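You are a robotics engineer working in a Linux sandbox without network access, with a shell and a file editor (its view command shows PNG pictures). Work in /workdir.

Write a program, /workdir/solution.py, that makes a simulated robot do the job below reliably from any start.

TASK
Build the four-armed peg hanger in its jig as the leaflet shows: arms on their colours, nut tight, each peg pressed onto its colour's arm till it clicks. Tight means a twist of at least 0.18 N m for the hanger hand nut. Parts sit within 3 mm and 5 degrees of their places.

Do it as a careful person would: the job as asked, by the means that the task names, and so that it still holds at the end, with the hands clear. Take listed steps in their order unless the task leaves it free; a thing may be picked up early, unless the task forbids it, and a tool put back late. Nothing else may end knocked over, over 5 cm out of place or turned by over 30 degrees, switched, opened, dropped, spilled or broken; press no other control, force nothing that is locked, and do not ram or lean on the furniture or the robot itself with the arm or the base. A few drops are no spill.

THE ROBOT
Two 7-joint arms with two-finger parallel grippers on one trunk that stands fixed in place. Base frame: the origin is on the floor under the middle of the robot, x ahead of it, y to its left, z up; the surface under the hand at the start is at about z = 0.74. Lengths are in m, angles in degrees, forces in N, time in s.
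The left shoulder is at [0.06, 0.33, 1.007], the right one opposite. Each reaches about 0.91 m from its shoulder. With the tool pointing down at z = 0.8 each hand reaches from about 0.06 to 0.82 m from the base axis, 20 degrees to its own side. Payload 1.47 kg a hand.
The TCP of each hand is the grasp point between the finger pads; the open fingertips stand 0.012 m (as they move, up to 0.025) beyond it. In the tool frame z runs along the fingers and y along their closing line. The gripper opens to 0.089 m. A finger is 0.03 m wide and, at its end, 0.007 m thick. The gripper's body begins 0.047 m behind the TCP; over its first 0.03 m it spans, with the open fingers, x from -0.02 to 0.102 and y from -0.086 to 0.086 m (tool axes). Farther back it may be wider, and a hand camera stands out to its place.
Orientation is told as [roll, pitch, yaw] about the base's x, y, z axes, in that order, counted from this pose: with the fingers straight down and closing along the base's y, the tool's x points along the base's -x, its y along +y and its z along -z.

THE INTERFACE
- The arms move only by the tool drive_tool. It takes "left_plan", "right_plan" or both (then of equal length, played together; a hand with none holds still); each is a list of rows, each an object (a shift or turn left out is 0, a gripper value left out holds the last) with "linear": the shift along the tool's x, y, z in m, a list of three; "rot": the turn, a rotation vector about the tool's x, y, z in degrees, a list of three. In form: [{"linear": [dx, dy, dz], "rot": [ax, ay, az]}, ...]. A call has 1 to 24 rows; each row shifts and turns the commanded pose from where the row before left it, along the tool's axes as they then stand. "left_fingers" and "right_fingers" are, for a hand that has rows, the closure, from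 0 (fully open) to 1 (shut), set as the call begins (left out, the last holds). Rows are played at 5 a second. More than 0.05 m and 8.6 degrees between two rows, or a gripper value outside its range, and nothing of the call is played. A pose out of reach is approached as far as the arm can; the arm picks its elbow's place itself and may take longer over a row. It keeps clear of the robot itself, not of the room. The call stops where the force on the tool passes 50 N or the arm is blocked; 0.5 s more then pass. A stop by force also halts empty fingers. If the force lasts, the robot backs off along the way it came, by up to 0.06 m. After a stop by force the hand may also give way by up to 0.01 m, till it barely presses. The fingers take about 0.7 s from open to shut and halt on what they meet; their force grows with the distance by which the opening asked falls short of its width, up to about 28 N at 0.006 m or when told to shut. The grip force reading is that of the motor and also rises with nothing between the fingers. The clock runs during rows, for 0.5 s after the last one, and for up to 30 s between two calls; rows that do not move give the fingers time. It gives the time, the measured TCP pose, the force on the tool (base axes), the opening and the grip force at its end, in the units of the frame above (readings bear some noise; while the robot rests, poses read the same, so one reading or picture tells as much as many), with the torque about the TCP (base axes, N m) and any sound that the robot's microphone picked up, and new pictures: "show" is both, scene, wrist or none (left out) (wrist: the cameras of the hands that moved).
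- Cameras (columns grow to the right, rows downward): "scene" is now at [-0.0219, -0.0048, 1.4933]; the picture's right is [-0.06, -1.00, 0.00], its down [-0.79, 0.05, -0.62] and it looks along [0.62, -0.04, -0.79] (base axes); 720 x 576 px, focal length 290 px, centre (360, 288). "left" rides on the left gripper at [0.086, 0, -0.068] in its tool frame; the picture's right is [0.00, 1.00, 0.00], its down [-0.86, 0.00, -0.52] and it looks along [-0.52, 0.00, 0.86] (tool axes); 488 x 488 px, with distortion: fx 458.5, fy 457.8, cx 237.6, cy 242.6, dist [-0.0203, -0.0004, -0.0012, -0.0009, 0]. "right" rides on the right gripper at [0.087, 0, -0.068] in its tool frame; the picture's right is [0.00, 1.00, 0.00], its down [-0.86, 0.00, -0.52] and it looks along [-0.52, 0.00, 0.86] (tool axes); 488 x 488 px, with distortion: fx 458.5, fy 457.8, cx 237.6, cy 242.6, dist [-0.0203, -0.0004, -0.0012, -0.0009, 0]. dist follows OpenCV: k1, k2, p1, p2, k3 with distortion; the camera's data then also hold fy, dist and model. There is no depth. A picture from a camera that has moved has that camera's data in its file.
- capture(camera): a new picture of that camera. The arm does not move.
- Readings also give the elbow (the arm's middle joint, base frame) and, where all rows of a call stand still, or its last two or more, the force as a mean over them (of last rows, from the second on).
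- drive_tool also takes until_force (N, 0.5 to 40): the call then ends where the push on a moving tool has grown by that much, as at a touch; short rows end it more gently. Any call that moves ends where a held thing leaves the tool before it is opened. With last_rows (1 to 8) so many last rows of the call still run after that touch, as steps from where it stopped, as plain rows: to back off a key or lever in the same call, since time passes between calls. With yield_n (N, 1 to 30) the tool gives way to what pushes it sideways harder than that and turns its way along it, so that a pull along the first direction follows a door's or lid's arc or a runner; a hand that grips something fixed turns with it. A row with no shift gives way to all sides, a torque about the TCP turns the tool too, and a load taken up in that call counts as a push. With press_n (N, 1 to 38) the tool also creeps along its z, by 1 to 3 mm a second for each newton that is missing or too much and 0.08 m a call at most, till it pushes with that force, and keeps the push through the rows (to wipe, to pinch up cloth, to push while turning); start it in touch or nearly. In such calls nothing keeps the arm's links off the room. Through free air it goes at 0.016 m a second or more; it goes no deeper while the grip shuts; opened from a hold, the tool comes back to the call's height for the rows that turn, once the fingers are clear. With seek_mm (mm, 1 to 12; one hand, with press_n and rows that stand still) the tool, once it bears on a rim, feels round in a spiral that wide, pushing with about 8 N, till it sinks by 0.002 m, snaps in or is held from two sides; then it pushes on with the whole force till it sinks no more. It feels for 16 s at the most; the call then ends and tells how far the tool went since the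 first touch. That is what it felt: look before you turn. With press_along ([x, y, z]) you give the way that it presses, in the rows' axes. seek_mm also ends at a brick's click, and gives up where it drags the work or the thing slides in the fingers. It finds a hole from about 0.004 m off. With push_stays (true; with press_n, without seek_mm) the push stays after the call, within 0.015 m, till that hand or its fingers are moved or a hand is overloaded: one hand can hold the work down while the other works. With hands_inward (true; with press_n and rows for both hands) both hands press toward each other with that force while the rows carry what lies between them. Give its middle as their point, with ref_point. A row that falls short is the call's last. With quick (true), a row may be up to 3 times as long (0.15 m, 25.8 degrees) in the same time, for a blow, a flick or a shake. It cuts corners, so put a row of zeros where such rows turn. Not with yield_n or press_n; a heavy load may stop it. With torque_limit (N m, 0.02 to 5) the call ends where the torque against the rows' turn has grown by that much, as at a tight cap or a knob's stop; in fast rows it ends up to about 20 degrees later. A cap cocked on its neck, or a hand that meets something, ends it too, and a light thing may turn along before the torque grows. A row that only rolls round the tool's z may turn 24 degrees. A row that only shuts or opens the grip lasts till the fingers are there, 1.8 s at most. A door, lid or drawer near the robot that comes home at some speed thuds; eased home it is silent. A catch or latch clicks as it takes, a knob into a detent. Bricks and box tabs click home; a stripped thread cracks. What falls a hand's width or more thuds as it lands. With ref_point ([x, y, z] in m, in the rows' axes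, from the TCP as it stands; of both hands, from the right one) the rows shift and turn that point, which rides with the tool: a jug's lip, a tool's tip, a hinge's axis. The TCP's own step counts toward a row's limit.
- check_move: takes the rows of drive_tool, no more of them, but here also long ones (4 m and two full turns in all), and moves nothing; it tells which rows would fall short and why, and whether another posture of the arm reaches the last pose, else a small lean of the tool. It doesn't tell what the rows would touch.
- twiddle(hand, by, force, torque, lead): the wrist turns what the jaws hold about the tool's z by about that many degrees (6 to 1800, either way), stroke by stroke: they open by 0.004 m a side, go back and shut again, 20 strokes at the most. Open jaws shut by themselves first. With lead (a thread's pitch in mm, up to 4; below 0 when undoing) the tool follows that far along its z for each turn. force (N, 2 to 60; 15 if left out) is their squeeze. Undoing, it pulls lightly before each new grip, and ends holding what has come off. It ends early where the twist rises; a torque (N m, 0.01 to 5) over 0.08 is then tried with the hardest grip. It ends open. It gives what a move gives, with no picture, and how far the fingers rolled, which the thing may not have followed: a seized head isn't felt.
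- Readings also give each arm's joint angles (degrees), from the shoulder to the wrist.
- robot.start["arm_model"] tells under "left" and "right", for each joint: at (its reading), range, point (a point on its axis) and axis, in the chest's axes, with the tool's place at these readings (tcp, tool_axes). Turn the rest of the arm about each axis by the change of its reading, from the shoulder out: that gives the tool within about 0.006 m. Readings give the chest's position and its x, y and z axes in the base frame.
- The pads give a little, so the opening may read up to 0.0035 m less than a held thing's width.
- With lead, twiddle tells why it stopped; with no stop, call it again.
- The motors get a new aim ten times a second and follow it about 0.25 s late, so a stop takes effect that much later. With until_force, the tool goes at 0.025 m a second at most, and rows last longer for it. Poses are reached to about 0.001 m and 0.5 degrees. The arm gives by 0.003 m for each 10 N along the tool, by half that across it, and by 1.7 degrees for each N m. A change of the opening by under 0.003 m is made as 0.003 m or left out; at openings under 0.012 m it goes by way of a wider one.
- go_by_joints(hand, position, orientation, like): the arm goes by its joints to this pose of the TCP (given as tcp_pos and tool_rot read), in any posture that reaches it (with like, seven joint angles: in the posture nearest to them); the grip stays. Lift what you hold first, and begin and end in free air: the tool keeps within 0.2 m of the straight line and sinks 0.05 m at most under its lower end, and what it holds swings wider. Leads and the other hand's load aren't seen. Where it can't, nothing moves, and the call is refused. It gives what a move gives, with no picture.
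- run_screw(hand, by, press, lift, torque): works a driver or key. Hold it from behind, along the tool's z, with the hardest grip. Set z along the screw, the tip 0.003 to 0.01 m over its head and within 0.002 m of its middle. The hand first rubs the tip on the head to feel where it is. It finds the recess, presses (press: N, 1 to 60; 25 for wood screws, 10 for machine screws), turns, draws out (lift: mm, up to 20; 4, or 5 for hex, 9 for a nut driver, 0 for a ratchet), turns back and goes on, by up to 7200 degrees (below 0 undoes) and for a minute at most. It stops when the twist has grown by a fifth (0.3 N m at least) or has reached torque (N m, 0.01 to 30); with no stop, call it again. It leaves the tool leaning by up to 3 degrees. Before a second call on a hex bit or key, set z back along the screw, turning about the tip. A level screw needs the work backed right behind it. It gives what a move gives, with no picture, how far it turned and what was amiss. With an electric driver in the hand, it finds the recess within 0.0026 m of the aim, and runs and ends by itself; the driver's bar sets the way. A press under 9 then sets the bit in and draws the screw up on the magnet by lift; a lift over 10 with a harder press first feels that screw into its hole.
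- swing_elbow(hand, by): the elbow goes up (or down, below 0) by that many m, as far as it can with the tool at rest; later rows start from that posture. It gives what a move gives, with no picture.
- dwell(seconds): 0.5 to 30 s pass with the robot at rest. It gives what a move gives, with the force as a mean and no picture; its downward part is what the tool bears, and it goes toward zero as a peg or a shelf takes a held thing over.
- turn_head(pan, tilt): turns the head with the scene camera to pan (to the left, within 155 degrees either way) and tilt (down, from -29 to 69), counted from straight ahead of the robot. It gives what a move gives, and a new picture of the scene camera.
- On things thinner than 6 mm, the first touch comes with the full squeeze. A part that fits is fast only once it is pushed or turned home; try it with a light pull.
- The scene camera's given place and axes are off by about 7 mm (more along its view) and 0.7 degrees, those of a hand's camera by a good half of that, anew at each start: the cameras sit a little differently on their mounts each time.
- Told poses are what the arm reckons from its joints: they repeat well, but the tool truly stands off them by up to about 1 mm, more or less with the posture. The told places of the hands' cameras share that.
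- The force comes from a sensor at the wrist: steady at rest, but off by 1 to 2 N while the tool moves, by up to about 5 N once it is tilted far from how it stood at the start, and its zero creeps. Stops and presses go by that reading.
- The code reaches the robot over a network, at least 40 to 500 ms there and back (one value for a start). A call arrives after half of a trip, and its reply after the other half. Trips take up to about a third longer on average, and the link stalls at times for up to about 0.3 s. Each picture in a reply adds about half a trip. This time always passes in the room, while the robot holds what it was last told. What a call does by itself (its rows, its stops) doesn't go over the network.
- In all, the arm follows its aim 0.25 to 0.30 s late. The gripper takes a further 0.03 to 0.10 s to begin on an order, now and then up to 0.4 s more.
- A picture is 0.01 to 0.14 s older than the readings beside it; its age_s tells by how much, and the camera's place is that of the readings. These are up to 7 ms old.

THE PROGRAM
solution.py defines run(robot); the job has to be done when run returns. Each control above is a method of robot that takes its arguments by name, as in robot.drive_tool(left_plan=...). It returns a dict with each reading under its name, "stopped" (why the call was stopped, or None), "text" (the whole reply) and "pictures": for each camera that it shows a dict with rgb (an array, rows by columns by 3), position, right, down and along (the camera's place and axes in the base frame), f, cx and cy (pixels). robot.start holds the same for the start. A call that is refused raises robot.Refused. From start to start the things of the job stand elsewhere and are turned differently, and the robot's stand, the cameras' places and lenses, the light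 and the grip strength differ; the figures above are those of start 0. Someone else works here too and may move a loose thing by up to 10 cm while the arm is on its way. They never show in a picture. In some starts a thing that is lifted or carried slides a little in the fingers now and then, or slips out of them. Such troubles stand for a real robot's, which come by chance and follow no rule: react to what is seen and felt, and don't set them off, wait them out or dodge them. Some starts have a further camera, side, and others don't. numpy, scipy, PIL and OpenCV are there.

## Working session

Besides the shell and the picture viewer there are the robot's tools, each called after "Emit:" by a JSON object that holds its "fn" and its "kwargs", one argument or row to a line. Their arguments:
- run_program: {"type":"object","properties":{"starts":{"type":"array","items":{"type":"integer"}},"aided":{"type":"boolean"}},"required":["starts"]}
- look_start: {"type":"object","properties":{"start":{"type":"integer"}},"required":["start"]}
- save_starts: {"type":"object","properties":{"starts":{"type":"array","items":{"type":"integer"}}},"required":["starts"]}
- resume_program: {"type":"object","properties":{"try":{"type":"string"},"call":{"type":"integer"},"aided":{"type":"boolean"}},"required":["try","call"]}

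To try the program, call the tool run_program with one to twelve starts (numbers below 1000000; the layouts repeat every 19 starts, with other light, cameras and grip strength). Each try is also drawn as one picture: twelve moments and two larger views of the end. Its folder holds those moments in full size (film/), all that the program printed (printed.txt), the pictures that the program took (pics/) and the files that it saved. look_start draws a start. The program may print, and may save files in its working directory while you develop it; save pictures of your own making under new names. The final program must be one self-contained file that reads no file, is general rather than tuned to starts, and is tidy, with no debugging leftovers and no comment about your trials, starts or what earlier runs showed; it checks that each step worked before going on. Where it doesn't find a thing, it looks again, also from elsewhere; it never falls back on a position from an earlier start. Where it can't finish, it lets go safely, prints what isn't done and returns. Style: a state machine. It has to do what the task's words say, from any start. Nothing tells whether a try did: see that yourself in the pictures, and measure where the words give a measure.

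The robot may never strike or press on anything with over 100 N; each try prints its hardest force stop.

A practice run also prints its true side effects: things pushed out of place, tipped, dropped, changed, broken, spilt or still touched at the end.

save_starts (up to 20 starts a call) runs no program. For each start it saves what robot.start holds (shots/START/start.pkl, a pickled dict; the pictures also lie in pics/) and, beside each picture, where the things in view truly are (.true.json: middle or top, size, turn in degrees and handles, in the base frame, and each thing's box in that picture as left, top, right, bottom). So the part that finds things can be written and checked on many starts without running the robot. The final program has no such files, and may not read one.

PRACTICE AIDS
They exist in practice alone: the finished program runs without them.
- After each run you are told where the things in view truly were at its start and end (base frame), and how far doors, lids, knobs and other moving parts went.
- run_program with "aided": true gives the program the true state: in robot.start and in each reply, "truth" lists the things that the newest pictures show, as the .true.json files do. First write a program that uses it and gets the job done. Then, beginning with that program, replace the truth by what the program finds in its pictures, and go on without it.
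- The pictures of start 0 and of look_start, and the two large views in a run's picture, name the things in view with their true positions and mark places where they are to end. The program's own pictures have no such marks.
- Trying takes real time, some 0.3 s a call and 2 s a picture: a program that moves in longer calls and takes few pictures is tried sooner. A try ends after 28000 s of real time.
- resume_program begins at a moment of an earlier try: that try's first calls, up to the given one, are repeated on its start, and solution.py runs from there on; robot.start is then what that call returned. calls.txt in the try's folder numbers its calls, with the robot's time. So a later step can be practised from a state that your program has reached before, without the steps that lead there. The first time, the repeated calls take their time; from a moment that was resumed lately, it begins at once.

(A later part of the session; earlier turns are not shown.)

```bash
cd /workdir; cat src/a_geom.py src/d_scene.py
```

```text
"""Build the four-armed peg hanger in its jig.

Both hand cameras are calibrated on the hub's coloured seats. From then on all
poses are 4 x 4 matrices in the jig's frame: the origin is the middle of the
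hub's top, z is up and x points between the yellow and the pink seat. Parts are
found by colour, measured by fitting their outlines, and moved with grasps that
are checked for reach and clearance. A state machine (class Job) takes the
leaflet's steps in order and checks each one before it goes on.
"""
import itertools
from collections import Counter, namedtuple

import cv2
import numpy as np
from scipy import ndimage
from scipy.spatial import ConvexHull
from scipy.spatial.transform import Rotation

MM = 0.001


# ---------------------------------------------------------------- rigid motions

def frame(position=(0, 0, 0), rotation=np.eye(3)):
    pose = np.eye(4)
    pose[:3, :3], pose[:3, 3] = rotation, position
    return pose


def shift(x=0.0, y=0.0, z=0.0):
    return frame((x, y, z))


def turn(axis, degrees):
    return frame(rotation=Rotation.from_euler(axis, degrees, degrees=True).as_matrix())


def nudge(step):
    """The motion for a shift (m) and a rotation vector (rad), six numbers."""
    return frame(step[:3], Rotation.from_rotvec(step[3:6]).as_matrix())


def step_between(first, second):
    """The six numbers that nudge first, in its own axes, to second."""
    change = inverse(first) @ second
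    return np.r_[change[:3, 3], Rotation.from_matrix(change[:3, :3]).as_rotvec()]


def gap(first, second):
    """Distance (m) and angle (degrees) between two poses."""
    step = step_between(first, second)
    return np.linalg.norm(step[:3]), np.degrees(np.linalg.norm(step[3:]))


def inverse(pose):
    return np.linalg.inv(pose)


def apply(pose, points):
    """Points carried by a pose, or by each of a stack of poses."""
    return points @ np.swapaxes(pose[..., :3, :3], -1, -2) + pose[..., None, :3, 3]


def raised(pose, height):
    pose = pose.copy()
    pose[..., 2, 3] += height
    return pose


def unit(vector):
    return vector / (np.linalg.norm(vector, axis=-1, keepdims=True) + 1e-12)


def dot(first, second):
    return (first * second).sum(-1)


def heading(pose):
    return np.degrees(np.arctan2(pose[1, 0], pose[0, 0]))


def level(pose, height):
    """A pose laid flat at a height."""
    return shift(*pose[:2, 3], height) @ turn('z', heading(pose))


def lean(pose):
    """Degrees between a pose's z and the vertical, upward."""
    return np.degrees(np.arccos(np.clip(pose[..., 2, 2], -1, 1)))


def swing(first, second):
    """Rotation vector of the shortest turn from one direction to another."""
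    axis = np.cross(first, second)
    return unit(axis) * np.arctan2(np.linalg.norm(axis), dot(first, second))


def spread(shift_mm, turn_degrees):
    """Standard deviations of the six numbers of a step."""
    return np.r_[np.broadcast_to(shift_mm, 3) * MM, np.radians(np.broadcast_to(turn_degrees, 3))]


DOWN = turn('y', 180)       # the tool with its fingers straight down


# ---------------------------------------------------------------- shapes (mm)

def box(xs, ys, zs):
    return np.array(list(itertools.product(xs, ys, zs))) * MM


def lathe(profile, x=0.0, sides=20):
    """A convex round piece from (radius, height) pairs."""
    angles = np.arange(sides) * 2 * np.pi / sides
    return np.array([(x + r * np.cos(a), r * np.sin(a), z) for r, z in profile for a in angles]) * MM


def slab(outline, half_width):
    """A convex outline in x and z, drawn out along y."""
    return np.array([(x, y, z) for x, z in outline for y in (-half_width, half_width)]) * MM


def surface_points(pieces, spacing):
    """Points all over convex pieces, about spacing apart."""
    points = []
    for piece in pieces:
        for a, b, c in piece[ConvexHull(piece).simplices]:
            count = int(2 * max(map(np.linalg.norm, (a - b, b - c, c - a))) / spacing) + 1
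            i, j = np.triu_indices(count + 1)
            points.append(a + np.outer(i, b - c) / count + np.outer(j, c - a) / count)
    points = np.concatenate(points)
    _, kept = np.unique(np.round(points / spacing), axis=0, return_index=True)
    return np.concatenate([points[kept]] + [piece for piece in pieces if len(piece) <= 12])


class Shape:
    """A kind of part.

    pieces are convex, and so are the fewer blocks that enclose them; ribs may stand off them by roughness. entry
    is how far the part goes down over its pins or stud. postures are the ways to lie that a search tries, with
    the longest side along x; look_alikes are the turns that leave the outline nearly as it is. rims are the
    holes as (x, z, radius, side of z that they face), marks the holes and studs as (x, z, side).
    """

    def __init__(self, name, pieces, blocks=(), height=0, entry=0, postures=(), look_alikes=(), rims=(), marks=(),
                 roughness=0.0):
        self.name, self.pieces, self.blocks, self.marks = name, pieces, blocks, marks
        self.roughness = roughness * MM
        self.rims = [(x * MM, z * MM, radius * MM, side) for x, z, radius, side in rims]
        self.middle, self.entry = np.array([0, 0, height / 2 * MM]), entry * MM
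        self.postures = [turn('zxy', angles) for angles in postures]
        self.look_alikes = [np.eye(4)] + [frame(self.middle) @ turn(axis, 180) @ frame(-self.middle) for axis in look_alikes]
        self.cloud = surface_points(pieces, 4 * MM)
        self.skin = surface_points(pieces, 1.5 * MM)
        self.size = np.linalg.norm(self.cloud - self.middle, axis=1).max()


def mirrored(outline):
    return [slab(outline, 6), slab([(-x, z) for x, z in outline], 6)]


STUDS, HOLES = (-14.5, 25.5, 65.5), (-66.5, -51.5)      # along an arm, from its middle
BAR = box((-74.5, 74.5), (-9, 9), (0, 10))
ARM = Shape('arm', [BAR] + [lathe([(2.5, 10), (2.5, 15), (1.3, 17)], x, 10) for x in STUDS], [BAR], 10, 9.5,
            [(0, roll, 0) for roll in (0, 45, 90, 135)], 'xyz',
            [(x, z, 3.25, side) for x in HOLES for z, side in ((10, 1), (0, -1))],
            [(x, z, side) for x in HOLES for z, side in ((10, 1), (0, -1))] + [(x, 12, 1) for x in STUDS])
PLATE = Shape('clamp plate', [lathe([(44, 0), (44, 4)], sides=48), lathe([(14, 4), (14, 14)])],
              [lathe([(44.5, 0), (44.5, 4)]), lathe([(14.5, 4), (14.5, 14)], sides=12)], 4, 20,
              [(0, 0, 0), (0, 18, 0), (0, -18, 0), (0, 0, 18), (0, 0, -18)], 'x', [(0, 14, 4.5, 1), (0, 0, 4.5, -1)])
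NUT = Shape('nut', [lathe([(15.9, 0), (16.7, 1.5), (16.7, 14.5), (15.9, 16)], sides=24)],
            [lathe([(17.5, 0), (17.5, 16)], sides=12)], 16, 6,
            [(0, 0, 0), (0, 45, 0), (0, -45, 0), (0, 0, 45), (0, 0, -45), (0, 90, 0), (0, 0, 90)], '',
            [(0, 16, 4, 1), (0, 0, 4, -1)], roughness=0.5)
PEG = Shape('peg', [lathe([(6, 0), (6, 8), (2.2, 12)], sides=16), lathe([(2.2, 12), (2.2, 31)], sides=8)]
            + mirrored([(13.3, 12), (10.5, 12), (0.3, 32), (6.2, 31)])
            + mirrored([(0.3, 32), (6.2, 31), (7, 42), (2.8, 42)])
            + mirrored([(2.8, 42), (7, 42), (3.3, 56), (0.2, 56), (0.2, 53)]),
            [slab([(side * x, z) for x, z in ((6, 0), (13.3, 12), (7, 42), (3.3, 56)) for side in (1, -1)], 6)], 56, 7,
            [(yaw, 0, pitch) for pitch in (90, -90) for yaw in (0, 45, 90, 135)])

SEATS = {'yellow': 45, 'blue': 135, 'green': -135, 'pink': -45}     # directions from the hub's middle
PEG_ORDER = ('pink', 'yellow', 'blue', 'green')
ARM_RADIUS = 88.5 * MM              # from the hub's middle to a seated arm's middle
HUB_PLAY = 0.95                     # how many degrees the hub turns either way in the jig
ARM_TOP, PLATE_TOP = 10 * MM, 24 * MM
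BOARD_Z, TABLE_Z = -86 * MM, -100 * MM
BOARD = box((-150, 150), (-380, 380), (-100, -86))
POST_BLOCKS = [apply(turn('z', angle), box((138, 162), (-14, 14), (-86, 0))) for angle in SEATS.values()]
POSTS = Shape('posts', POST_BLOCKS, POST_BLOCKS)
HUB = Shape('hub', [lathe([(45.8, -7), (45.8, 0)], sides=48)], [lathe([(46.3, -7), (46.3, 0)])])
STAND = box((-29, 29), (-40, 40), (-86, -6))
CENTRE = [*HUB.pieces, lathe([(4, 0), (4, 30)], sides=8), STAND]
HUB_PINS = [apply(turn('z', angle), lathe([(2.8, 0), (2.8, 9.5)], x, 8)) for angle in SEATS.values() for x in (22, 37)]
RACK = [shift(x * MM, side * y * MM, BOARD_Z) for x in (-62, -120) for y in (185, 243, 301) for side in (1, -1)]
RACK_PINS = [apply(pose, lathe([(2.5, 0), (2.5, 8)], sides=8)) for pose in RACK]
SEARCH_FROM, SEARCH_TO = (-0.3, -0.56), (0.36, 0.56)
LEAFLET_WIDTH, LEAFLET_HEIGHT, LEAFLET_SLOPE = 0.43, 0.275, 1.8
HUB_ABOVE_FLOOR = 0.74 - TABLE_Z    # roughly; the cameras measure it


def arm_seat(colour):
    return turn('z', SEATS[colour]) @ shift(ARM_RADIUS)


# ---------------------------------------------------------------- the room that the hands have

CELL = 2 * MM
UNDERSIDE = -16 * MM        # the height up to which there is room under the hanger
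CRUISE = 30 * MM        # the least height of the TCP on longer ways
AREA_FROM, AREA_TO = np.array([-0.36, -0.66]), np.array([0.52, 0.66])


class Relief:
    """The highest thing over each spot of the table."""

    def __init__(self, pieces):
        heights = np.full(np.rint((AREA_TO - AREA_FROM) / CELL).astype(int), TABLE_Z, np.float32)
        for piece in sorted(pieces, key=lambda piece: piece[:, 2].max()):
            outline = cv2.convexHull(np.rint((piece[:, 1::-1] - AREA_FROM[::-1]) / CELL * 16).astype(np.int32))
            cv2.fillConvexPoly(heights, outline, float(piece[:, 2].max()), shift=4)
        self.heights = heights
        self.grown = {}
        self.whole = self       # what is met on a way from above

    @staticmethod
    def cells(points):
        limit = np.rint((AREA_TO - AREA_FROM) / CELL) - 1
        return tuple(np.moveaxis(np.clip(np.rint((points[..., :2] - AREA_FROM) / CELL), 0, limit).astype(int), -1, 0))

    def add(self, points):
        np.maximum.at(self.heights, self.cells(points), points[:, 2])
        self.grown = {}

    def under(self, points, margin):
        """The greatest height within a margin of each point."""
        radius = int(round(margin / CELL))
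        if radius not in self.grown:
            disc = cv2.getStructuringElement(cv2.MORPH_ELLIPSE, (2 * radius + 1,) * 2)
            self.grown[radius] = cv2.dilate(self.heights, disc)
        return self.grown[radius][self.cells(points)]

    def room(self, poses, points, margin):
        """How far each pose could sink before one of its points meets something."""
        poses = np.reshape(poses, (-1, 4, 4)).astype(np.float32)
        room = []
        for first in range(0, len(poses), 200):
            placed = apply(poses[first:first + 200], points.astype(np.float32))
            room.append((placed[..., 2] - self.under(placed, margin)).min(-1))
        return np.concatenate(room) if room else np.zeros(0)


class Undercut(Relief):
    """A relief with room under the hanger: low points meet only the pieces that stand on the table."""

    def __init__(self, pieces, whole):
        super().__init__(pieces)
        self.whole = whole

    def under(self, points, margin):
        return np.where(points[..., 2] < UNDERSIDE, super().under(points, margin), self.whole.under(points, margin))


class Gripper:
    """Points on the gripper's surface at one opening."""
    made = {}
    body = surface_points(BODY, 13 * MM)

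    def __new__(cls, opening):
        key = int(round(min(opening, FULL_OPENING) / (2 * MM)))
        if key not in cls.made:
            cls.made[key] = gripper = super().__new__(cls)
            gripper.fingers = surface_points(finger_pieces(2 * MM * key), 5 * MM)
            gripper.knuckles = surface_points(knuckle_pieces(2 * MM * key), 7 * MM)
        return cls.made[key]

    def room(self, relief, poses, extra=0.0):
        """How far each pose could sink and still keep a safe distance from everything."""
        return np.min([relief.room(poses, self.fingers, 2 * MM + extra) - 1.5 * MM,
                       relief.room(poses, self.knuckles, 6 * MM + extra) - 4 * MM,
                       relief.room(poses, self.body, 10 * MM + extra) - 6 * MM], 0)


def parking(hand, aside):
    """A pose high over the near edge of the table, on a hand's own side."""
    return shift(0.37 - hand.jig[0, 3], hand.side * aside, 0.24) @ turn('z', 180) @ DOWN


def viewpoints(hand, points, distance, count, relief):
    """Reachable, free tool poses from which the camera sees points from different sides, in a handy order.

    Where the gripper has no room at the distance asked for, it stands farther back.
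    """
    tilts = [(0, 0), (12, 0), (-12, 0), (24, 0), (-24, 0), (36, 0), (-36, 0), (0, 12), (0, -12), (0, 24), (0, -24)]
    poses = np.array([turn('z', yaw) @ DOWN @ turn('yx', tilt) for yaw in range(0, 360, 15) for tilt in tilts] * 3)
    farther = np.repeat((0, 0.05, 0.1), len(poses) // 3)
    cameras = poses @ hand.camera
    looks = cameras[:, :3, 2]
    eyes = points.mean(0) - (distance + farther[:, None]) * looks
    poses[:, :3, 3] = eyes - cameras[:, :3, 3]
    sight = points[:, None] + (eyes[:, None, None] - points[:, None]) * np.linspace(0.1, 0.9, 40)[:, None]
    blocked = (relief.under(sight, 0) > sight[..., 2]).any(-1).mean(-1)
    slant = np.degrees(np.arccos(-looks[:, 2]))
    costs = hand.strain(poses) + ((180 - lean(poses)) / 24) ** 2 + 5 * blocked + np.clip(slant - 40, 0, None) / 4 + 60 * farther
    costs[Gripper(FULL_OPENING).room(relief.whole, poses, 10 * MM) < 10 * MM] = np.inf
    twists = hand.posture(poses).twist - hand.posture(hand.pose).twist
    chosen, ranks = [], costs + abs(twists) / 150
    while len(chosen) < count and ranks.min() < np.inf:
        chosen.append(ranks.argmin())
        apart = np.degrees(np.arccos(np.clip(looks @ looks[chosen].T, -1, 1))).min(1)
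        ranks = np.where(apart > 12, costs - np.minimum(apart, 48) / 10, np.inf)
    chosen.sort(key=lambda index: twists[index])
    return poses[chosen[::-1] if chosen and abs(twists[chosen[-1]]) < abs(twists[chosen[0]]) else chosen]


def route(hand, goal, opening, relief, load=None):
    """Poses that lead to a goal: up as far as need be, across, and down. load holds a carried part's points."""
    start, gripper = hand.aimed, Gripper(opening)
    shoulder = apply(inverse(hand.jig), hand.shoulder[None])[0]

    def within_reach(pose):
        inward = unit((shoulder - pose[:3, 3]) * (1, 1, 0))
        return frame(1.1 * max(0.0, 6 * MM - hand.posture(pose).spare) * inward) @ pose

    def room(poses):
        room = gripper.room(relief, poses, 6 * MM)
        return room if load is None else np.minimum(room, relief.room(poses, load, 10 * MM))

    best = None
    lowest = CRUISE if gap(start, goal)[0] > 40 * MM else -np.inf
    for upright in (False, True):
        for height in np.arange(max(min(start[2, 3], goal[2, 3]), lowest), 0.4, 0.015):
            corners = [raised(pose, max(0.0, height - pose[2, 3])) for pose in (start, goal)]
            if upright:
                corners[1:1] = [frame(pose[:3, 3], Rotation.from_rotvec(swing(pose[:3, 2], -np.eye(3)[2])).as_matrix()
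                                      @ pose[:3, :3]) for pose in corners]
            corners = [within_reach(pose) for pose in corners]
            across = [corners[0]] + [pose for a, b in zip(corners, corners[1:]) for pose in hand.sweep(a, b)]
            between = [a @ nudge(step_between(a, b) * share) for a, b in zip(across, across[1:]) for share in (1 / 3, 2 / 3)]
            if room(np.array(across + between)).min() > 6 * MM:
                spare, bend, twist, _ = hand.posture(np.array(across))
                fault = max(0, 15 - bend.min()) + max(0, abs(twist).max() - 170) + max(0, -spare.min() / MM)
                if best is None or fault < best[0]:
                    best = fault, across + [goal]
                break
        if best and best[0] == 0:
            break
    if best is None:
        raise Trouble('no free way')
    path = [start] + best[1]
    return [b for a, b in zip(path, path[1:]) if max(gap(a, b)) > 1e-6] or [goal]
```

```bash
cd /workdir; ls runs/026_start109; grep "STATE\|TROUBLE\|DROP\|  grasp\|  way\|recognise" runs/026_start109/log.txt | sed 's/  */ /g' | cut -c1-130 | head -130
```

```text
calls.txt
dump.pkl
film
film.png
log.txt
pics
printed.txt
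solution.py
STATE find_jig #0 None
STATE survey #4 None
 recognise yellow arm pics [8, 9, 11, 6] clump 6833 [ 252. -402. -87.] sup 0.12 n 37 pose [ 247.48 -402.76 -79.29 -174.87 -6. -103
 recognise yellow arm pics [18, 20, 19, 17] clump 925 [ 61. 180. -76.] sup 0.93 n 425 pose [ 60.37 179.33 -85.12 -4.45 -0.19 0.14]
 recognise blue arm pics [18, 22, 20, 19] clump 1117 [ 60. 234. -76.] sup 0.99 n 452 pose [ 60.11 234.87 -84.37 0.29 -0.17 0.03]
 recognise green arm pics [7, 9, 8, 6] clump 1155 [ 61. -180. -76.] sup 0.93 n 430 pose [ 60.06 -180.06 -84.74 0.45 -0.21 -0.01]
 recognise pink arm pics [7, 9, 8, 6] clump 770 [ 106. -246. -76.] sup 0.97 n 378 pose [ 130.81 -245.88 -84.6 -1.92 -0.26 -177.62]
 recognise white clamp plate pics [19, 20, 21] clump 2233 [ 73. 388. -82.] sup 1.00 n 232 pose [ 73.98 391.16 -88.15 -14.17 2.97 1
 recognise orange nut pics [8, 11, 10, 9] clump 402 [ -40. -393. -84.] sup 1.00 n 140 pose [ -39.69 -388.59 -90.84 21.65 24.63 -45
STATE next_step #68 None
STATE examine #68 green arm
 recognise green arm pics [23, 24, 25] clump 3414 [ 69. -180. -76.] sup 1.00 n 675 pose [ 59.82 -179.92 -85.48 0.28 -0.11 0.02]
STATE plan #77 green arm
 grasp right [ 0. -0. 26.8 180. 0. -0. ] askew False w 0.018 0.032 cpu 0.6
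STATE pick #77 green arm
 grasp right [ 0.04 0.26 26.59 180. 0.03 -0.08] askew False w 0.018 0.032 cpu 0.2
DROPS {2: 0.9056653129049577, 5: 0.6912256243196472, 8: 0.7050700978028519, 12: 0.7886220126948829}
FORCED DROP green arm [ -56.26 -70.42 33.39 0.22 0.02 -126.69]
STATE recover #89 green arm
STATE next_step #91 green arm
STATE search #91 green arm
 recognise green arm pics [31, 32, 33] clump 5052 [-10. -80. -73.] sup 1.00 n 657 pose [ -8.82 -83.16 -72.11 136.3 0.05 -149.25]
STATE next_step #106 green arm
STATE examine #106 blue arm
 recognise blue arm pics [34, 35, 36] clump 4122 [ 60. 236. -75.] sup 0.99 n 668 pose [ 59.66 235. -85.4 -0.21 -0.12 -0.01]
STATE plan #117 blue arm
 grasp left [ -0. 0. 26.8 180. 0. 180. ] askew False w 0.018 0.032 cpu 0.3
STATE pick #117 blue arm
 grasp left [ 0.14 0.05 26.86 -180. -0.02 179.97] askew False w 0.018 0.032 cpu 0.2
STATE deliver #126 blue arm
 grasp left [ 0.12 -0.05 26.82 180. 0. -180. ] askew False w 0.018 0.032 cpu 0.2
STATE insert #129 blue arm
STATE verify #136 blue arm
STATE next_step #137 blue arm
STATE examine #137 yellow arm
 recognise yellow arm pics [41, 42, 43] clump 3917 [ 61. 180. -75.] sup 0.99 n 664 pose [ 59.74 180.13 -85.68 2.06 -0.08 -0.01]
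STATE plan #145 yellow arm
 grasp left [ 0. -0. 26.8 180. 0. -0. ] askew False w 0.018 0.032 cpu 0.4
STATE pick #145 yellow arm
 grasp left [ 0.69 -0.09 27.22 -180. -0.13 -0.01] askew False w 0.018 0.032 cpu 0.2
STATE deliver #155 yellow arm
 grasp left [ 0.7 -0.03 27.07 -179.99 -0.05 0.09] askew False w 0.018 0.032 cpu 0.2
STATE insert #157 yellow arm
STATE verify #163 yellow arm
STATE next_step #164 yellow arm
STATE examine #164 pink arm
 recognise pink arm pics [48, 49, 50] clump 2719 [ 108. -247. -76.] sup 0.97 n 660 pose [ 130.62 -245.6 -85.71 -3.58 -0.01 -177.6 
STATE plan #174 pink arm
 grasp right [ 58. 0. 26.8 180. 0. 180. ] askew False w 0.018 0.032 cpu 0.3
STATE pick #174 pink arm
 grasp right [ 57.2 -0.17 26.52 179.99 0.23 179.79] askew False w 0.018 0.032 cpu 0.2
STATE deliver #184 pink arm
 grasp right [ 57.2 -0.17 26.52 179.99 0.23 179.79] askew False w 0.018 0.032 cpu 0.0
STATE set_down #184 pink arm
STATE examine #193 pink arm
 recognise pink arm pics [54, 55, 56] clump 3482 [ 69. -236. -75.] sup 0.99 n 662 pose [ 61.63 -239.69 -85.48 -0.79 0.04 -149.74]
STATE plan #202 pink arm
 grasp right [ -0. 0. 26.8 180. 0. 180. ] askew False w 0.018 0.032 cpu 0.3
STATE pick #202 pink arm
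 grasp right [ -0.15 -0.32 26.84 -180. -0.05 179.95] askew False w 0.018 0.032 cpu 0.2
STATE deliver #212 pink arm
 grasp right [ -0.12 -0.24 26.87 -179.99 0.04 179.95] askew False w 0.018 0.032 cpu 0.2
STATE insert #214 pink arm
STATE verify #223 pink arm
STATE next_step #224 pink arm
STATE plan #224 green arm
 grasp right [ 51.8 12.44 -16.54 30.75 12.09 7.11] askew True w 0.0206 0.035 cpu 1.3
STATE pick #224 green arm
 grasp right [ 51.54 12.1 -16.73 30.43 12.11 7.09] askew True w 0.0203 0.035 cpu 0.2
STATE deliver #236 green arm
 grasp right [ 51.54 12.1 -16.73 30.43 12.11 7.09] askew True w 0.0203 0.035 cpu 0.0
STATE set_down #236 green arm
STATE examine #246 green arm
 recognise green arm pics [64, 65, 66] clump 4576 [ 32. -242. -74.] sup 0.98 n 658 pose [ 35.02 -241.85 -71.89 137.62 -0.09 -89.22
STATE plan #253 green arm
 grasp right [-36. 15.32 -7.85 -50. 0. 180. ] askew True w 0.0192 0.033 cpu 2.5
STATE pick #253 green arm
 grasp right [ -36.36 20. 5.64 -91.17 0.19 -179.77] askew True w 0.0099 0.033 cpu 0.1
STATE deliver #265 green arm
 grasp right [ -36.36 20. 5.64 -91.17 0.19 -179.77] askew True w 0.0099 0.033 cpu 0.0
STATE set_down #265 green arm
STATE examine #276 green arm
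 recognise green arm pics [70, 71, 72] clump 3843 [ 64. -241. -76.] sup 0.98 n 649 pose [ 61.76 -239.41 -85.42 -0.48 0.08 150.34]
STATE plan #285 green arm
 grasp right [ -0. 0. 26.8 180. 0. 180. ] askew False w 0.018 0.032 cpu 0.3
STATE pick #285 green arm
 grasp right [ -0.65 -0.25 26.92 -180. 0.1 179.96] askew False w 0.018 0.032 cpu 0.2
STATE deliver #296 green arm
 grasp right [ -0.7 -0.29 26.96 -179.99 0.21 179.94] askew False w 0.018 0.032 cpu 0.1
STATE insert #298 green arm
STATE verify #307 green arm
STATE next_step #308 green arm
STATE examine #308 white clamp plate
 recognise white clamp plate pics [77, 78, 79] clump 9366 [ 73. 392. -82.] sup 0.98 n 503 pose [ 73.55 391.8 -88.25 -14.51 -3.39 -
STATE plan #317 white clamp plate
 grasp left [ 0. -0. 30.37 180. 0. -0. ] askew False w 0.028 0.042 cpu 0.1
STATE pick #317 white clamp plate
 grasp left [ -1.39 -0.02 30.43 179.85 -1.89 0.01] askew False w 0.028 0.042 cpu 0.1
STATE deliver #329 white clamp plate
 grasp left [ -1.41 0.05 30.41 179.76 -1.89 0.02] askew False w 0.028 0.042 cpu 0.2
STATE insert #332 white clamp plate
STATE verify #339 white clamp plate
STATE next_step #340 white clamp plate
STATE examine #340 orange nut
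 recognise orange nut pics [84, 85, 86] clump 1597 [ -39. -393. -85.] sup 0.98 n 218 pose [ -40.04 -388.36 -90.68 33.14 2.6 -4.72]
STATE plan #351 orange nut
 grasp right [ 0. 6.07 30.66 180. 15. 90. ] askew False w 0.031 0.045 cpu 2.5
STATE pick #351 orange nut
 grasp right [ -0.24 5.97 31.01 179.97 15.06 89.98] askew False w 0.031 0.045 cpu 0.1
STATE deliver #362 orange nut
 grasp right [ -0.24 5.97 31.01 179.97 15.06 89.98] askew False w 0.031 0.045 cpu 0.0
STATE set_down #362 orange nut
STATE examine #372 orange nut
 recognise orange nut pics [90, 91, 92] clump 1497 [ 60. -270. -74.] sup 1.00 n 243 pose [ 60.04 -269.83 -84.96 -0.05 -0.36 15.2 ]
STATE plan #379 orange nut
 grasp right [ 0. -0. 27.61 180. 0. -0. ] askew False w 0.031 0.045 cpu 0.1
STATE pick #379 orange nut
 grasp right [ 0.18 0.37 27.93 -179.98 -0.14 -0. ] askew False w 0.031 0.045 cpu 0.2
FORCED DROP orange nut [ 18.82 -82.92 31.08 0.15 0.32 88.07]
STATE recover #393 orange nut
STATE next_step #395 orange nut
STATE search #395 orange nut
 recognise orange nut pics [98, 99, 100] clump 1503 [ 20. -83. -73.] sup 0.97 n 215 pose [ 19.41 -82.68 -85.09 0.11 0.05 -20.81]
STATE next_step #410 orange nut
STATE plan #410 orange nut
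 grasp right [ -0. -13.75 31.82 -180. -30. 90. ] askew False w 0.031 0.045 cpu 0.9
STATE pick #410 orange nut
 grasp right [ -0.36 -13.62 32.66 -179.99 -29.68 90.01] askew False w 0.031 0.045 cpu 0.1
STATE deliver #421 orange nut
 grasp right [ -0.36 -13.62 32.66 -179.99 -29.68 90.01] askew False w 0.031 0.045 cpu 0.0
```

```bash
cd /workdir; grep -n "STATE deliver #212" runs/026_start109/log.txt; awk '/STATE deliver #212/,/STATE deliver #236/' runs/026_start109/log.txt | sed 's/  */ /g' | cut -c1-220; cat dev/t45.py
```

```text
312:STATE deliver #212 pink arm
STATE deliver #212 pink arm
 #213 t382.1 r 18 [0.6233, -0.1437, 0.8838] F [-0.2, -0.1, -0.6] T [0.04, -0.03, 0.0] w 0.0179 28.1 
 pic 59 #214 off [0.21 0.37 0.39] J [2.2, 29.4, 19.6, 92.8, -10.6, 59.7, -110.0]
 measure pink arm pics [59] sup 0.93 n 126 pose [ 61.63 -63.02 18.16 0.1 0.26 -45.17] step [ 0.05 -0.09 0.03 -0.01 0.09 0. ]
 measure pink arm pics [59] sup 0.94 n 131 pose [ 61.46 -62.86 17.83 0.1 0.91 -45.19] step [ 0.17 -0.1 0.36 -0.01 0.73 0.02]
 measure white hub pics [59] sup 1.00 n 69 pose [ 0.13 0.23 -0.01 0. 0. 0.07] step [ 0.13 0.23 -0.01 0. 0. 0.07]
 grasp right [ -0.12 -0.24 26.87 -179.99 0.04 179.95] askew False w 0.018 0.032 cpu 0.2
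STATE insert #214 pink arm
 #215 t383.6 r 2 [0.6248, -0.1426, 0.8779] F [-0.4, 0.2, -0.3] T [-0.02, -0.06, 0.0] w 0.0179 28.2 
 #216 t384.7 r 2 [0.6249, -0.1428, 0.8768] F [-0.4, 0.0, -0.3] T [0.01, -0.06, -0.01] w 0.0179 27.7 
 #217 t385.8 r 2 [0.6237, -0.1428, 0.8779] F [-0.3, 0.2, -0.2] T [-0.02, -0.06, 0.01] w 0.0179 27.4 
 #218 t386.9 r 2 [0.6248, -0.143, 0.8769] F [-0.3, 0.0, -0.6] T [0.0, -0.05, 0.0] w 0.0179 28.5 
 #219 t388.1 r 2 [0.6248, -0.1429, 0.8766] F [-0.6, -0.1, -0.3] T [0.03, -0.09, 0.0] w 0.0179 28.2 
 #220 t390.5 r 7 l_force=4 [0.6249, -0.1429, 0.8655] F [-0.4, 0.1, 0.0] T [-0.02, -0.08, -0.02] w 0.0179 28.0 stopped in row 7 (right hand): TOUCH
 let go pink arm [ 0.32 0.35 -0.13 0.1 0.16 -0.24] False
 #221 t391.9 r 2 fingers=0.7 [0.6249, -0.1429, 0.8655] F [-0.2, 0.0, 0.0] T [0.0, -0.05, -0.02] w 0.0269 0.0 
 #222 t393.2 r 3 [0.6249, -0.143, 0.8802] F [-0.2, 0.0, -0.5] T [0.0, -0.04, -0.02] w 0.0269 0.2 
 #223 t394.3 r 2 [0.6239, -0.1435, 0.9105] F [-0.1, 0.0, -0.5] T [0.01, -0.01, -0.01] w 0.0269 0.1 
STATE verify #223 pink arm
 pic 60 #224 off [0.5 0.3 0.04] J [2.0, 27.9, 20.1, 90.6, -10.1, 63.2, -110.3]
 measure pink arm pics [60] sup 1.00 n 199 pose [ 63.48 -62.22 -0.11 -0. 0.16 -45.16] step [ 0.46 0.52 -0.1 -0. 0.16 -0.23]
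STATE next_step #224 pink arm
STATE plan #224 green arm
 grasp right [ 51.8 12.44 -16.54 30.75 12.09 7.11] askew True w 0.0206 0.035 cpu 1.3
STATE pick #224 green arm
 #225 t399.3 r 13 [0.59, -0.1613, 0.8964] F [-0.1, 0.0, -0.3] T [0.02, -0.01, -0.01] w 0.0269 0.0 
 #226 t402.6 r 13 [0.5554, -0.1795, 0.8821] F [-0.2, -0.3, -0.2] T [0.06, -0.03, -0.02] w 0.0269 0.2 
 #227 t405.9 r 13 [0.5244, -0.1964, 0.8295] F [-0.2, -0.1, -0.1] T [0.01, -0.04, 0.0] w 0.0269 0.0 
 #228 t407.2 r 2 fingers=0.61 [0.5244, -0.1963, 0.8296] F [-0.1, -0.2, 0.2] T [0.03, -0.02, -0.01] w 0.0347 0.0 
 pic 61 #229 off [ 0.89 0.19 -0.16] J [28.8, 26.8, -18.7, 104.6, 17.2, 69.1, 149.2]
 measure green arm pics [61] sup 1.00 n 147 pose [ -8.33 -82.92 -72.18 136.42 -0.45 -149.19] step [-0.55 -0.07 0.02 0.12 0.41 0.3 ]
 #230 t408.6 r 2 [0.5166, -0.1929, 0.809] F [-0.3, -0.3, 0.1] T [0.04, -0.04, -0.02] w 0.0347 0.1 
 #231 t409.7 r 2 [0.5168, -0.1932, 0.8091] F [-0.1, -0.4, -0.1] T [0.05, -0.01, -0.02] w 0.0347 0.0 
 #232 t411.6 r 6 l_force=5 [0.5098, -0.1915, 0.7878] F [-0.2, -0.3, 0.1] T [0.06, -0.04, -0.01] w 0.0347 0.1 
 #233 t413.0 r 2 fingers=1.0 [0.5099, -0.1915, 0.7881] F [-0.3, 0.0, 0.5] T [0.07, -0.05, -0.01] w 0.0203 27.8 
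 #234 t414.3 r 3 l_force=12 [0.5105, -0.1918, 0.802] F [-0.2, -0.3, -0.5] T [0.04, -0.03, -0.03] w 0.0203 28.0 
 #235 t415.4 r 2 [0.5098, -0.1918, 0.8217] F [-0.2, -0.3, -0.3] T [0.04, -0.02, -0.03] w 0.0203 27.8 
 pic 62 #236 off [ 1.08 -0.03 0.04] J [29.9, 25.6, -18.5, 107.8, 17.0, 67.4, 150.1]
 measure green arm pics [62] sup 0.91 n 48 pose [ -8.46 -83.08 -38.34 136.81 -0.49 -149.17] step [-0.01 0.29 0.04 0.32 0.02 0.03]
 measure green arm pics [62] sup 0.89 n 50 pose [ -7.93 -82.55 -39.51 136.41 0.4 -149.48] step [-1.18 0.26 1.88 -0.09 -0.91 0.02]
 grasp right [ 51.54 12.1 -16.73 30.43 12.11 7.09] askew True w 0.0203 0.035 cpu 0.2
STATE deliver #236 green arm
import sys; sys.path.insert(0,'dev')
from load import *
m=lib(); ims=[]; lab=[]
for a in sys.argv[1:]:
    run,idx=a.split(':'); d=pickle.load(open(f'runs/{run}/dump.pkl','rb'))
    for i in idx.split(','): ims.append(cv2.imdecode(d['pics'][int(i)]['raw'],1)); lab.append(f'{run[-2:]}:{i}')
mont(ims,min(4,len(ims)),labels=lab,scale=0.8 if len(ims)>3 else 1)
```

View /workdir/runs/026_start109/film.png

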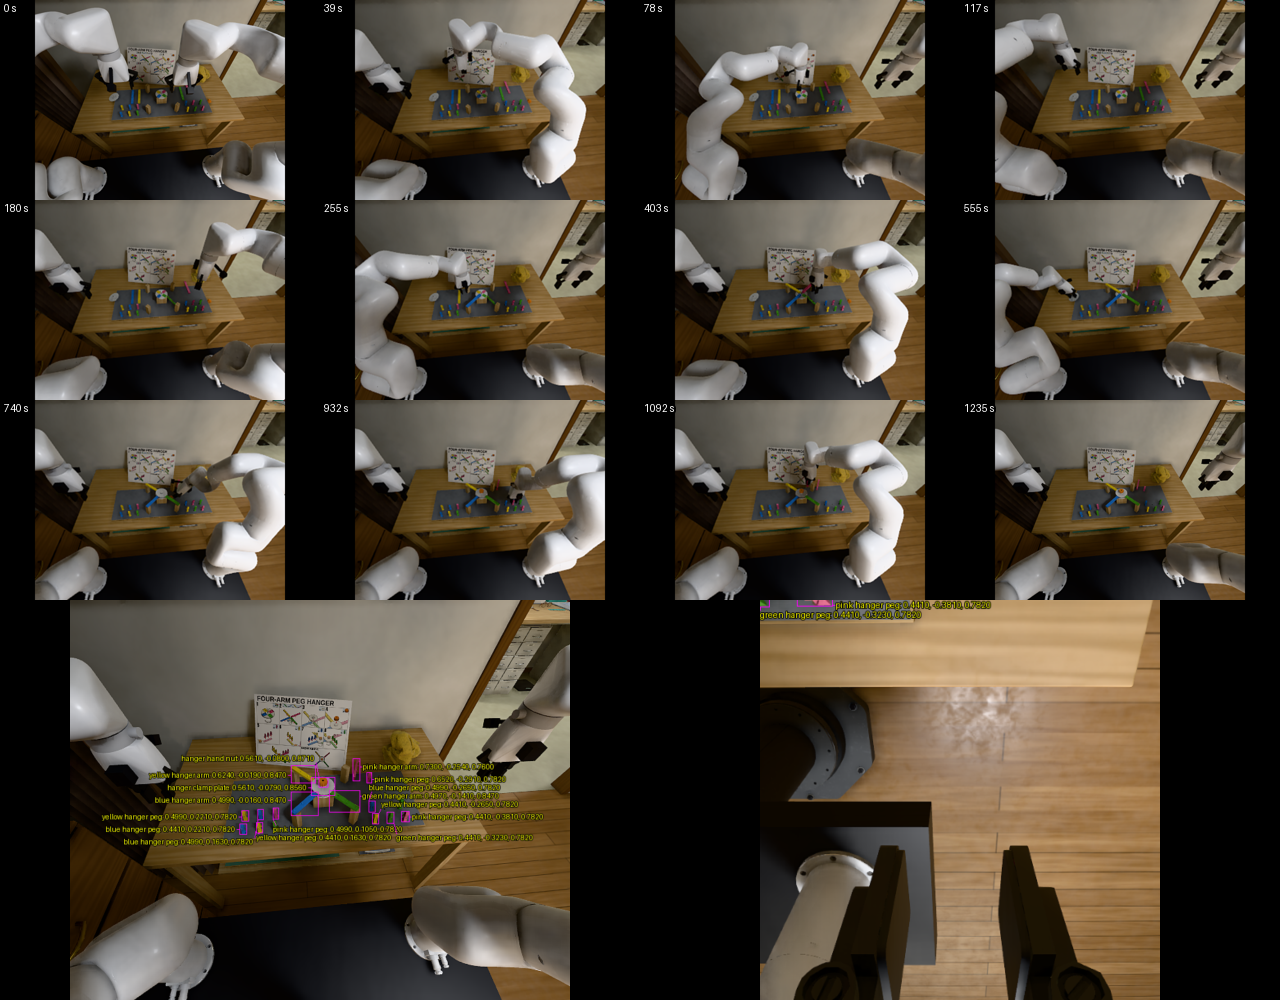

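```bash
cd /workdir; grep -n "heard" runs/026_start109/log.txt | sed 's/  */ /g' | cut -c1-260 | head; awk '/STATE deliver #421/,/STATE deliver #5[0-9][0-9] pink/' runs/026_start109/log.txt | grep "STATE\|TROUBLE\|DROP\|  grasp\|  way\|recognise" | sed 's/  */ /g' | cut -c1-130 | head -40;  awk '/STATE deliver #329/,/STATE next_step #340/' runs/026_start109/log.txt | sed 's/  */ /g' | cut -c1-200
```

```text
590: #391 t701.3 r 2 fingers=0.57 [0.5795, -0.1636, 0.8984] F [-0.4, -0.1, 0.3] T [0.02, -0.08, 0.0] w 0.0381 0.2 heard: thud
STATE deliver #421 orange nut
 grasp right [ -0.36 -13.62 32.66 -179.99 -29.68 90.01] askew False w 0.031 0.045 cpu 0.0
STATE set_down #421 orange nut
STATE examine #431 orange nut
 recognise orange nut pics [104, 105, 106] clump 1482 [ 31. -240. -74.] sup 1.00 n 243 pose [ 30.69 -240.21 -85.2 -0.24 -0.15 -11.
STATE plan #438 orange nut
 grasp right [ 0. -0. 27.61 180. 0. -0. ] askew False w 0.031 0.045 cpu 0.1
STATE pick #438 orange nut
 grasp right [ 0.01 0.31 27.48 -179.98 -0.08 0. ] askew False w 0.031 0.045 cpu 0.1
STATE deliver #450 orange nut
 grasp right [ -0.01 0.28 27.54 -179.97 -0.07 -0.01] askew False w 0.031 0.045 cpu 0.2
STATE insert #453 orange nut
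STATE tighten #459 orange nut
STATE verify #463 orange nut
STATE next_step #464 orange nut
STATE plan #464 pink peg
 grasp right [ 0. -0. 55.92 180. 0. -0. ] askew False w 0.012 0.026 cpu 0.0
STATE pick #464 pink peg
 grasp right [ 0.41 0.05 55.61 179.99 -0. -0.01] askew False w 0.012 0.026 cpu 0.1
STATE deliver #473 pink peg
TROUBLE Trouble its arm is not where it was
STATE recover #475 pink peg
STATE realign #476 pink peg
STATE deliver #482 pink peg
 grasp right [ 0.39 0.27 55.64 179.99 0.04 -0.02] askew False w 0.012 0.026 cpu 0.2
STATE insert #485 pink peg
STATE press_home #491 pink peg
TROUBLE Trouble it does not click
STATE recover #492 pink peg
STATE deliver #493 pink peg
 grasp right [ 0.39 0.29 55.65 179.98 0.03 -0.02] askew False w 0.012 0.026 cpu 0.2
STATE insert #495 pink peg
STATE press_home #500 pink peg
TROUBLE Trouble it does not click
STATE recover #501 pink peg
STATE deliver #502 pink peg
STATE deliver #329 white clamp plate
 #330 t564.4 l 11 [0.6004, 0.1325, 0.9028] F [0.1, -0.2, 0.0] T [0.03, 0.04, -0.01] w 0.028 28.1 
 #331 t567.1 l 10 [0.5616, -0.0789, 0.9073] F [0.2, -0.2, 0.0] T [0.02, 0.04, -0.01] w 0.028 27.9 
 pic 82 #332 off [-0.26 -0.48 0.06] J [13.2, 46.7, 42.0, 69.2, -28.5, 75.5, -96.9]
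 measure white clamp plate pics [82] sup 0.97 n 111 pose [ -0.96 0.76 38.11 -0.09 0.16 -150.02] step [ 0.02 0.04 -0.03 0.09 -0.01 0.01]
 measure white clamp plate pics [82] sup 0.97 n 111 pose [ -0.98 0.76 38.12 -0.09 0.17 -150.02] step [ 0.04 0.04 -0.04 0.09 -0.01 0.01]
 measure white hub pics [82] sup 1.00 n 27 pose [ 0.1 0.42 0. -0. 0. 0.13] step [ 0.1 0.42 0. -0. 0. 0.13]
 grasp left [ -1.41 0.05 30.41 179.76 -1.89 0.02] askew False w 0.028 0.042 cpu 0.2
STATE insert #332 white clamp plate
 #333 t568.5 l 2 [0.5617, -0.0788, 0.9006] F [0.0, -0.3, 0.2] T [0.04, 0.01, -0.01] w 0.028 27.2 
 #334 t569.8 l 2 [0.5629, -0.0791, 0.9006] F [0.2, -0.3, 0.1] T [0.03, 0.04, -0.01] w 0.028 27.5 
 #335 t570.9 l 2 [0.5625, -0.0793, 0.9016] F [0.2, -0.1, 0.0] T [0.02, 0.04, -0.01] w 0.028 27.6 
 #336 t574.1 l 12 l_force=4 [0.5627, -0.0798, 0.8789] F [0.2, -0.1, 0.7] T [0.02, 0.01, 0.0] w 0.028 28.4 stopped in row 12 (left hand): TOUCH
 let go white clamp plate [ 0.35 0.66 -0.29 0.21 -0.04 -0.15] False
 #337 t575.5 l 2 fingers=0.58 [0.5627, -0.0798, 0.8789] F [0.0, -0.1, 0.3] T [0.02, 0.01, -0.01] w 0.0368 0.0 
 #338 t576.8 l 3 [0.5633, -0.0796, 0.893] F [0.2, -0.2, 0.6] T [0.02, 0.04, -0.01] w 0.0368 0.1 
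 #339 t577.9 l 2 [0.5641, -0.079, 0.9245] F [0.2, -0.2, 0.4] T [0.03, 0.04, -0.01] w 0.0368 0.1 
STATE verify #339 white clamp plate
 pic 83 #340 off [-0.8 -0.36 -0.33] J [13.6, 46.1, 41.9, 67.0, -27.5, 77.4, -97.8]
 measure white clamp plate pics [83] sup 0.96 n 75 pose [ -0.45 -0.14 9.86 0. 0.01 -149.92] step [ 0.75 0.21 -0.14 0. 0.01 -0.05]
STATE next_step #340 white clamp plate
```

```bash
cd /workdir; python dev/t45.py 026_start109:75,76,81,82,83,96,97,95 2>&1 | tail -2
```

```text
(no output)
```

View /workdir/pics/m.png

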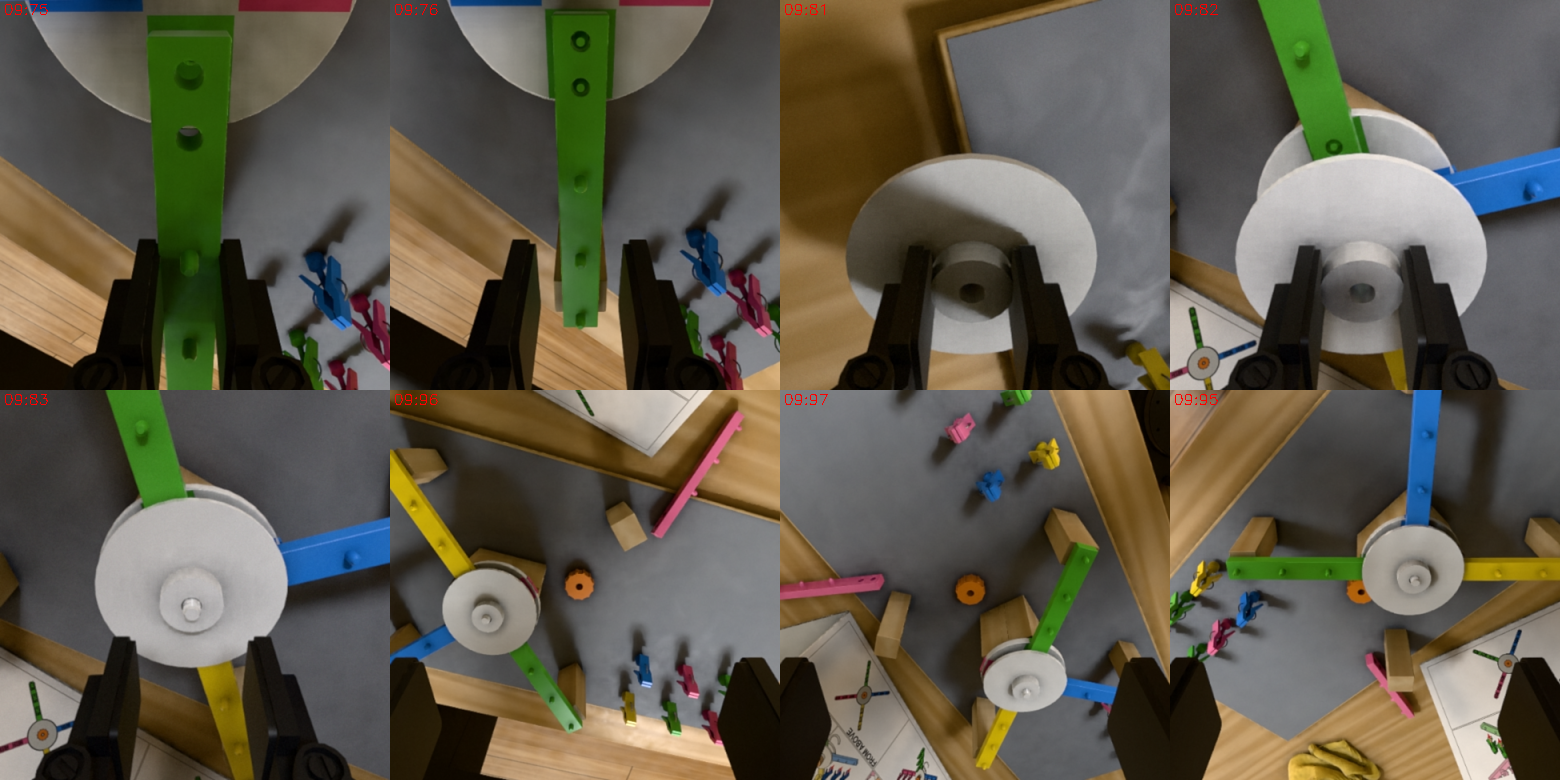

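```bash
cd /workdir; python dev/t45.py 026_start109:60,61,63,64,65,66,70,71 2>&1 | tail -2; awk '/STATE deliver #236/,/STATE plan #253/' runs/026_start109/log.txt | sed 's/  */ /g' | cut -c1-200
```

```text
STATE deliver #236 green arm
 grasp right [ 51.54 12.1 -16.73 30.43 12.11 7.09] askew True w 0.0203 0.035 cpu 0.0
STATE set_down #236 green arm
 #237 t419.9 r 14 [0.5972, -0.3714, 0.8092] F [0.1, -0.5, -0.2] T [0.06, 0.01, -0.02] w 0.0203 28.2 
 pic 63 #238 off [ 0.83 0.25 -0.15] J [15.8, 35.2, -18.1, 96.0, -4.1, 63.5, 90.2]
 measure green arm pics [63] sup 0.75 n 40 pose [ 32.81 -239.28 -50.4 136.95 0.07 -89.89] step [-0.17 0.31 -0.1 0.14 -0.02 -0.03]
 measure green arm pics [63] sup 0.95 n 55 pose [ 32.42 -238.33 -53.22 136.81 -0.38 -89.87] step [-1.71 0.1 1.99 -0.02 0.42 0.02]
 #239 t421.1 r 1 [0.599, -0.3728, 0.7995] F [0.0, -0.6, 0.0] T [0.08, -0.03, -0.02] w 0.0203 28.6 
 #240 t423.4 r 8 l_force=2 [0.5987, -0.3735, 0.7879] F [0.1, -0.6, -0.1] T [0.08, 0.0, -0.03] w 0.0203 27.2 stopped in row 8 (right hand): TOUCH
 #241 t424.4 r 1 [0.5986, -0.3735, 0.7901] F [-0.2, -0.6, -0.4] T [0.08, -0.03, -0.03] w 0.0203 28.4 
 #242 t425.5 r 2 fingers=0.7 [0.6006, -0.3737, 0.7907] F [-0.2, -0.3, -0.4] T [0.03, -0.02, -0.01] w 0.0264 0.1 
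 #243 t426.6 r 2 fingers=0.64 [0.6027, -0.3731, 0.791] F [-0.2, -0.6, -0.3] T [0.07, -0.03, -0.03] w 0.0323 0.0 
 #244 t427.8 r 2 fingers=0.57 [0.6049, -0.3731, 0.7922] F [-0.1, -0.3, -0.2] T [0.04, 0.0, -0.02] w 0.0384 0.1 
 #245 t429.1 r 3 [0.6084, -0.3704, 0.8054] F [-0.1, -0.5, -0.5] T [0.05, -0.01, -0.04] w 0.0384 0.0 
 #246 t430.2 r 2 [0.6153, -0.3625, 0.8352] F [0.2, -0.4, -0.1] T [0.05, 0.02, -0.03] w 0.0384 0.0 
STATE examine #246 green arm
 #247 t432.2 r 6 [0.5921, -0.3346, 0.8601] F [-0.3, -0.1, -0.2] T [0.03, -0.06, -0.01] w 0.0384 0.0 
 #248 t433.8 r 2 fingers=0.0 [0.5921, -0.3346, 0.86] F [-0.2, 0.0, -0.5] T [0.01, -0.03, -0.01] w 0.0888 0.2 
 pic 64 #249 off [ 0.86 0.17 -0.06] J [13.7, 19.4, -15.3, 111.2, 6.6, 50.2, 85.1]
 #250 t437.6 r 14 [0.6043, -0.3178, 0.86] F [-0.4, -0.1, -0.4] T [0.02, -0.08, -0.02] w 0.0888 0.0 
 pic 65 #251 off [0.86 0.73 0.04] J [0.5, 20.8, 0.7, 108.1, 0.2, 51.0, -14.0]
 #252 t441.4 r 14 [0.5841, -0.3099, 0.8602] F [0.0, 0.1, -0.3] T [-0.01, -0.02, -0.02] w 0.0888 0.1 
 pic 66 #253 off [0.41 0.44 0.57] J [-12.8, 18.1, 16.0, 113.0, -6.5, 49.8, -113.4]
 recognise green arm pics [64, 65, 66] clump 4576 [ 32. -242. -74.] sup 0.98 n 658 pose [ 35.02 -241.85 -71.89 137.62 -0.09 -89.22]
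STATE plan #253 green arm
```

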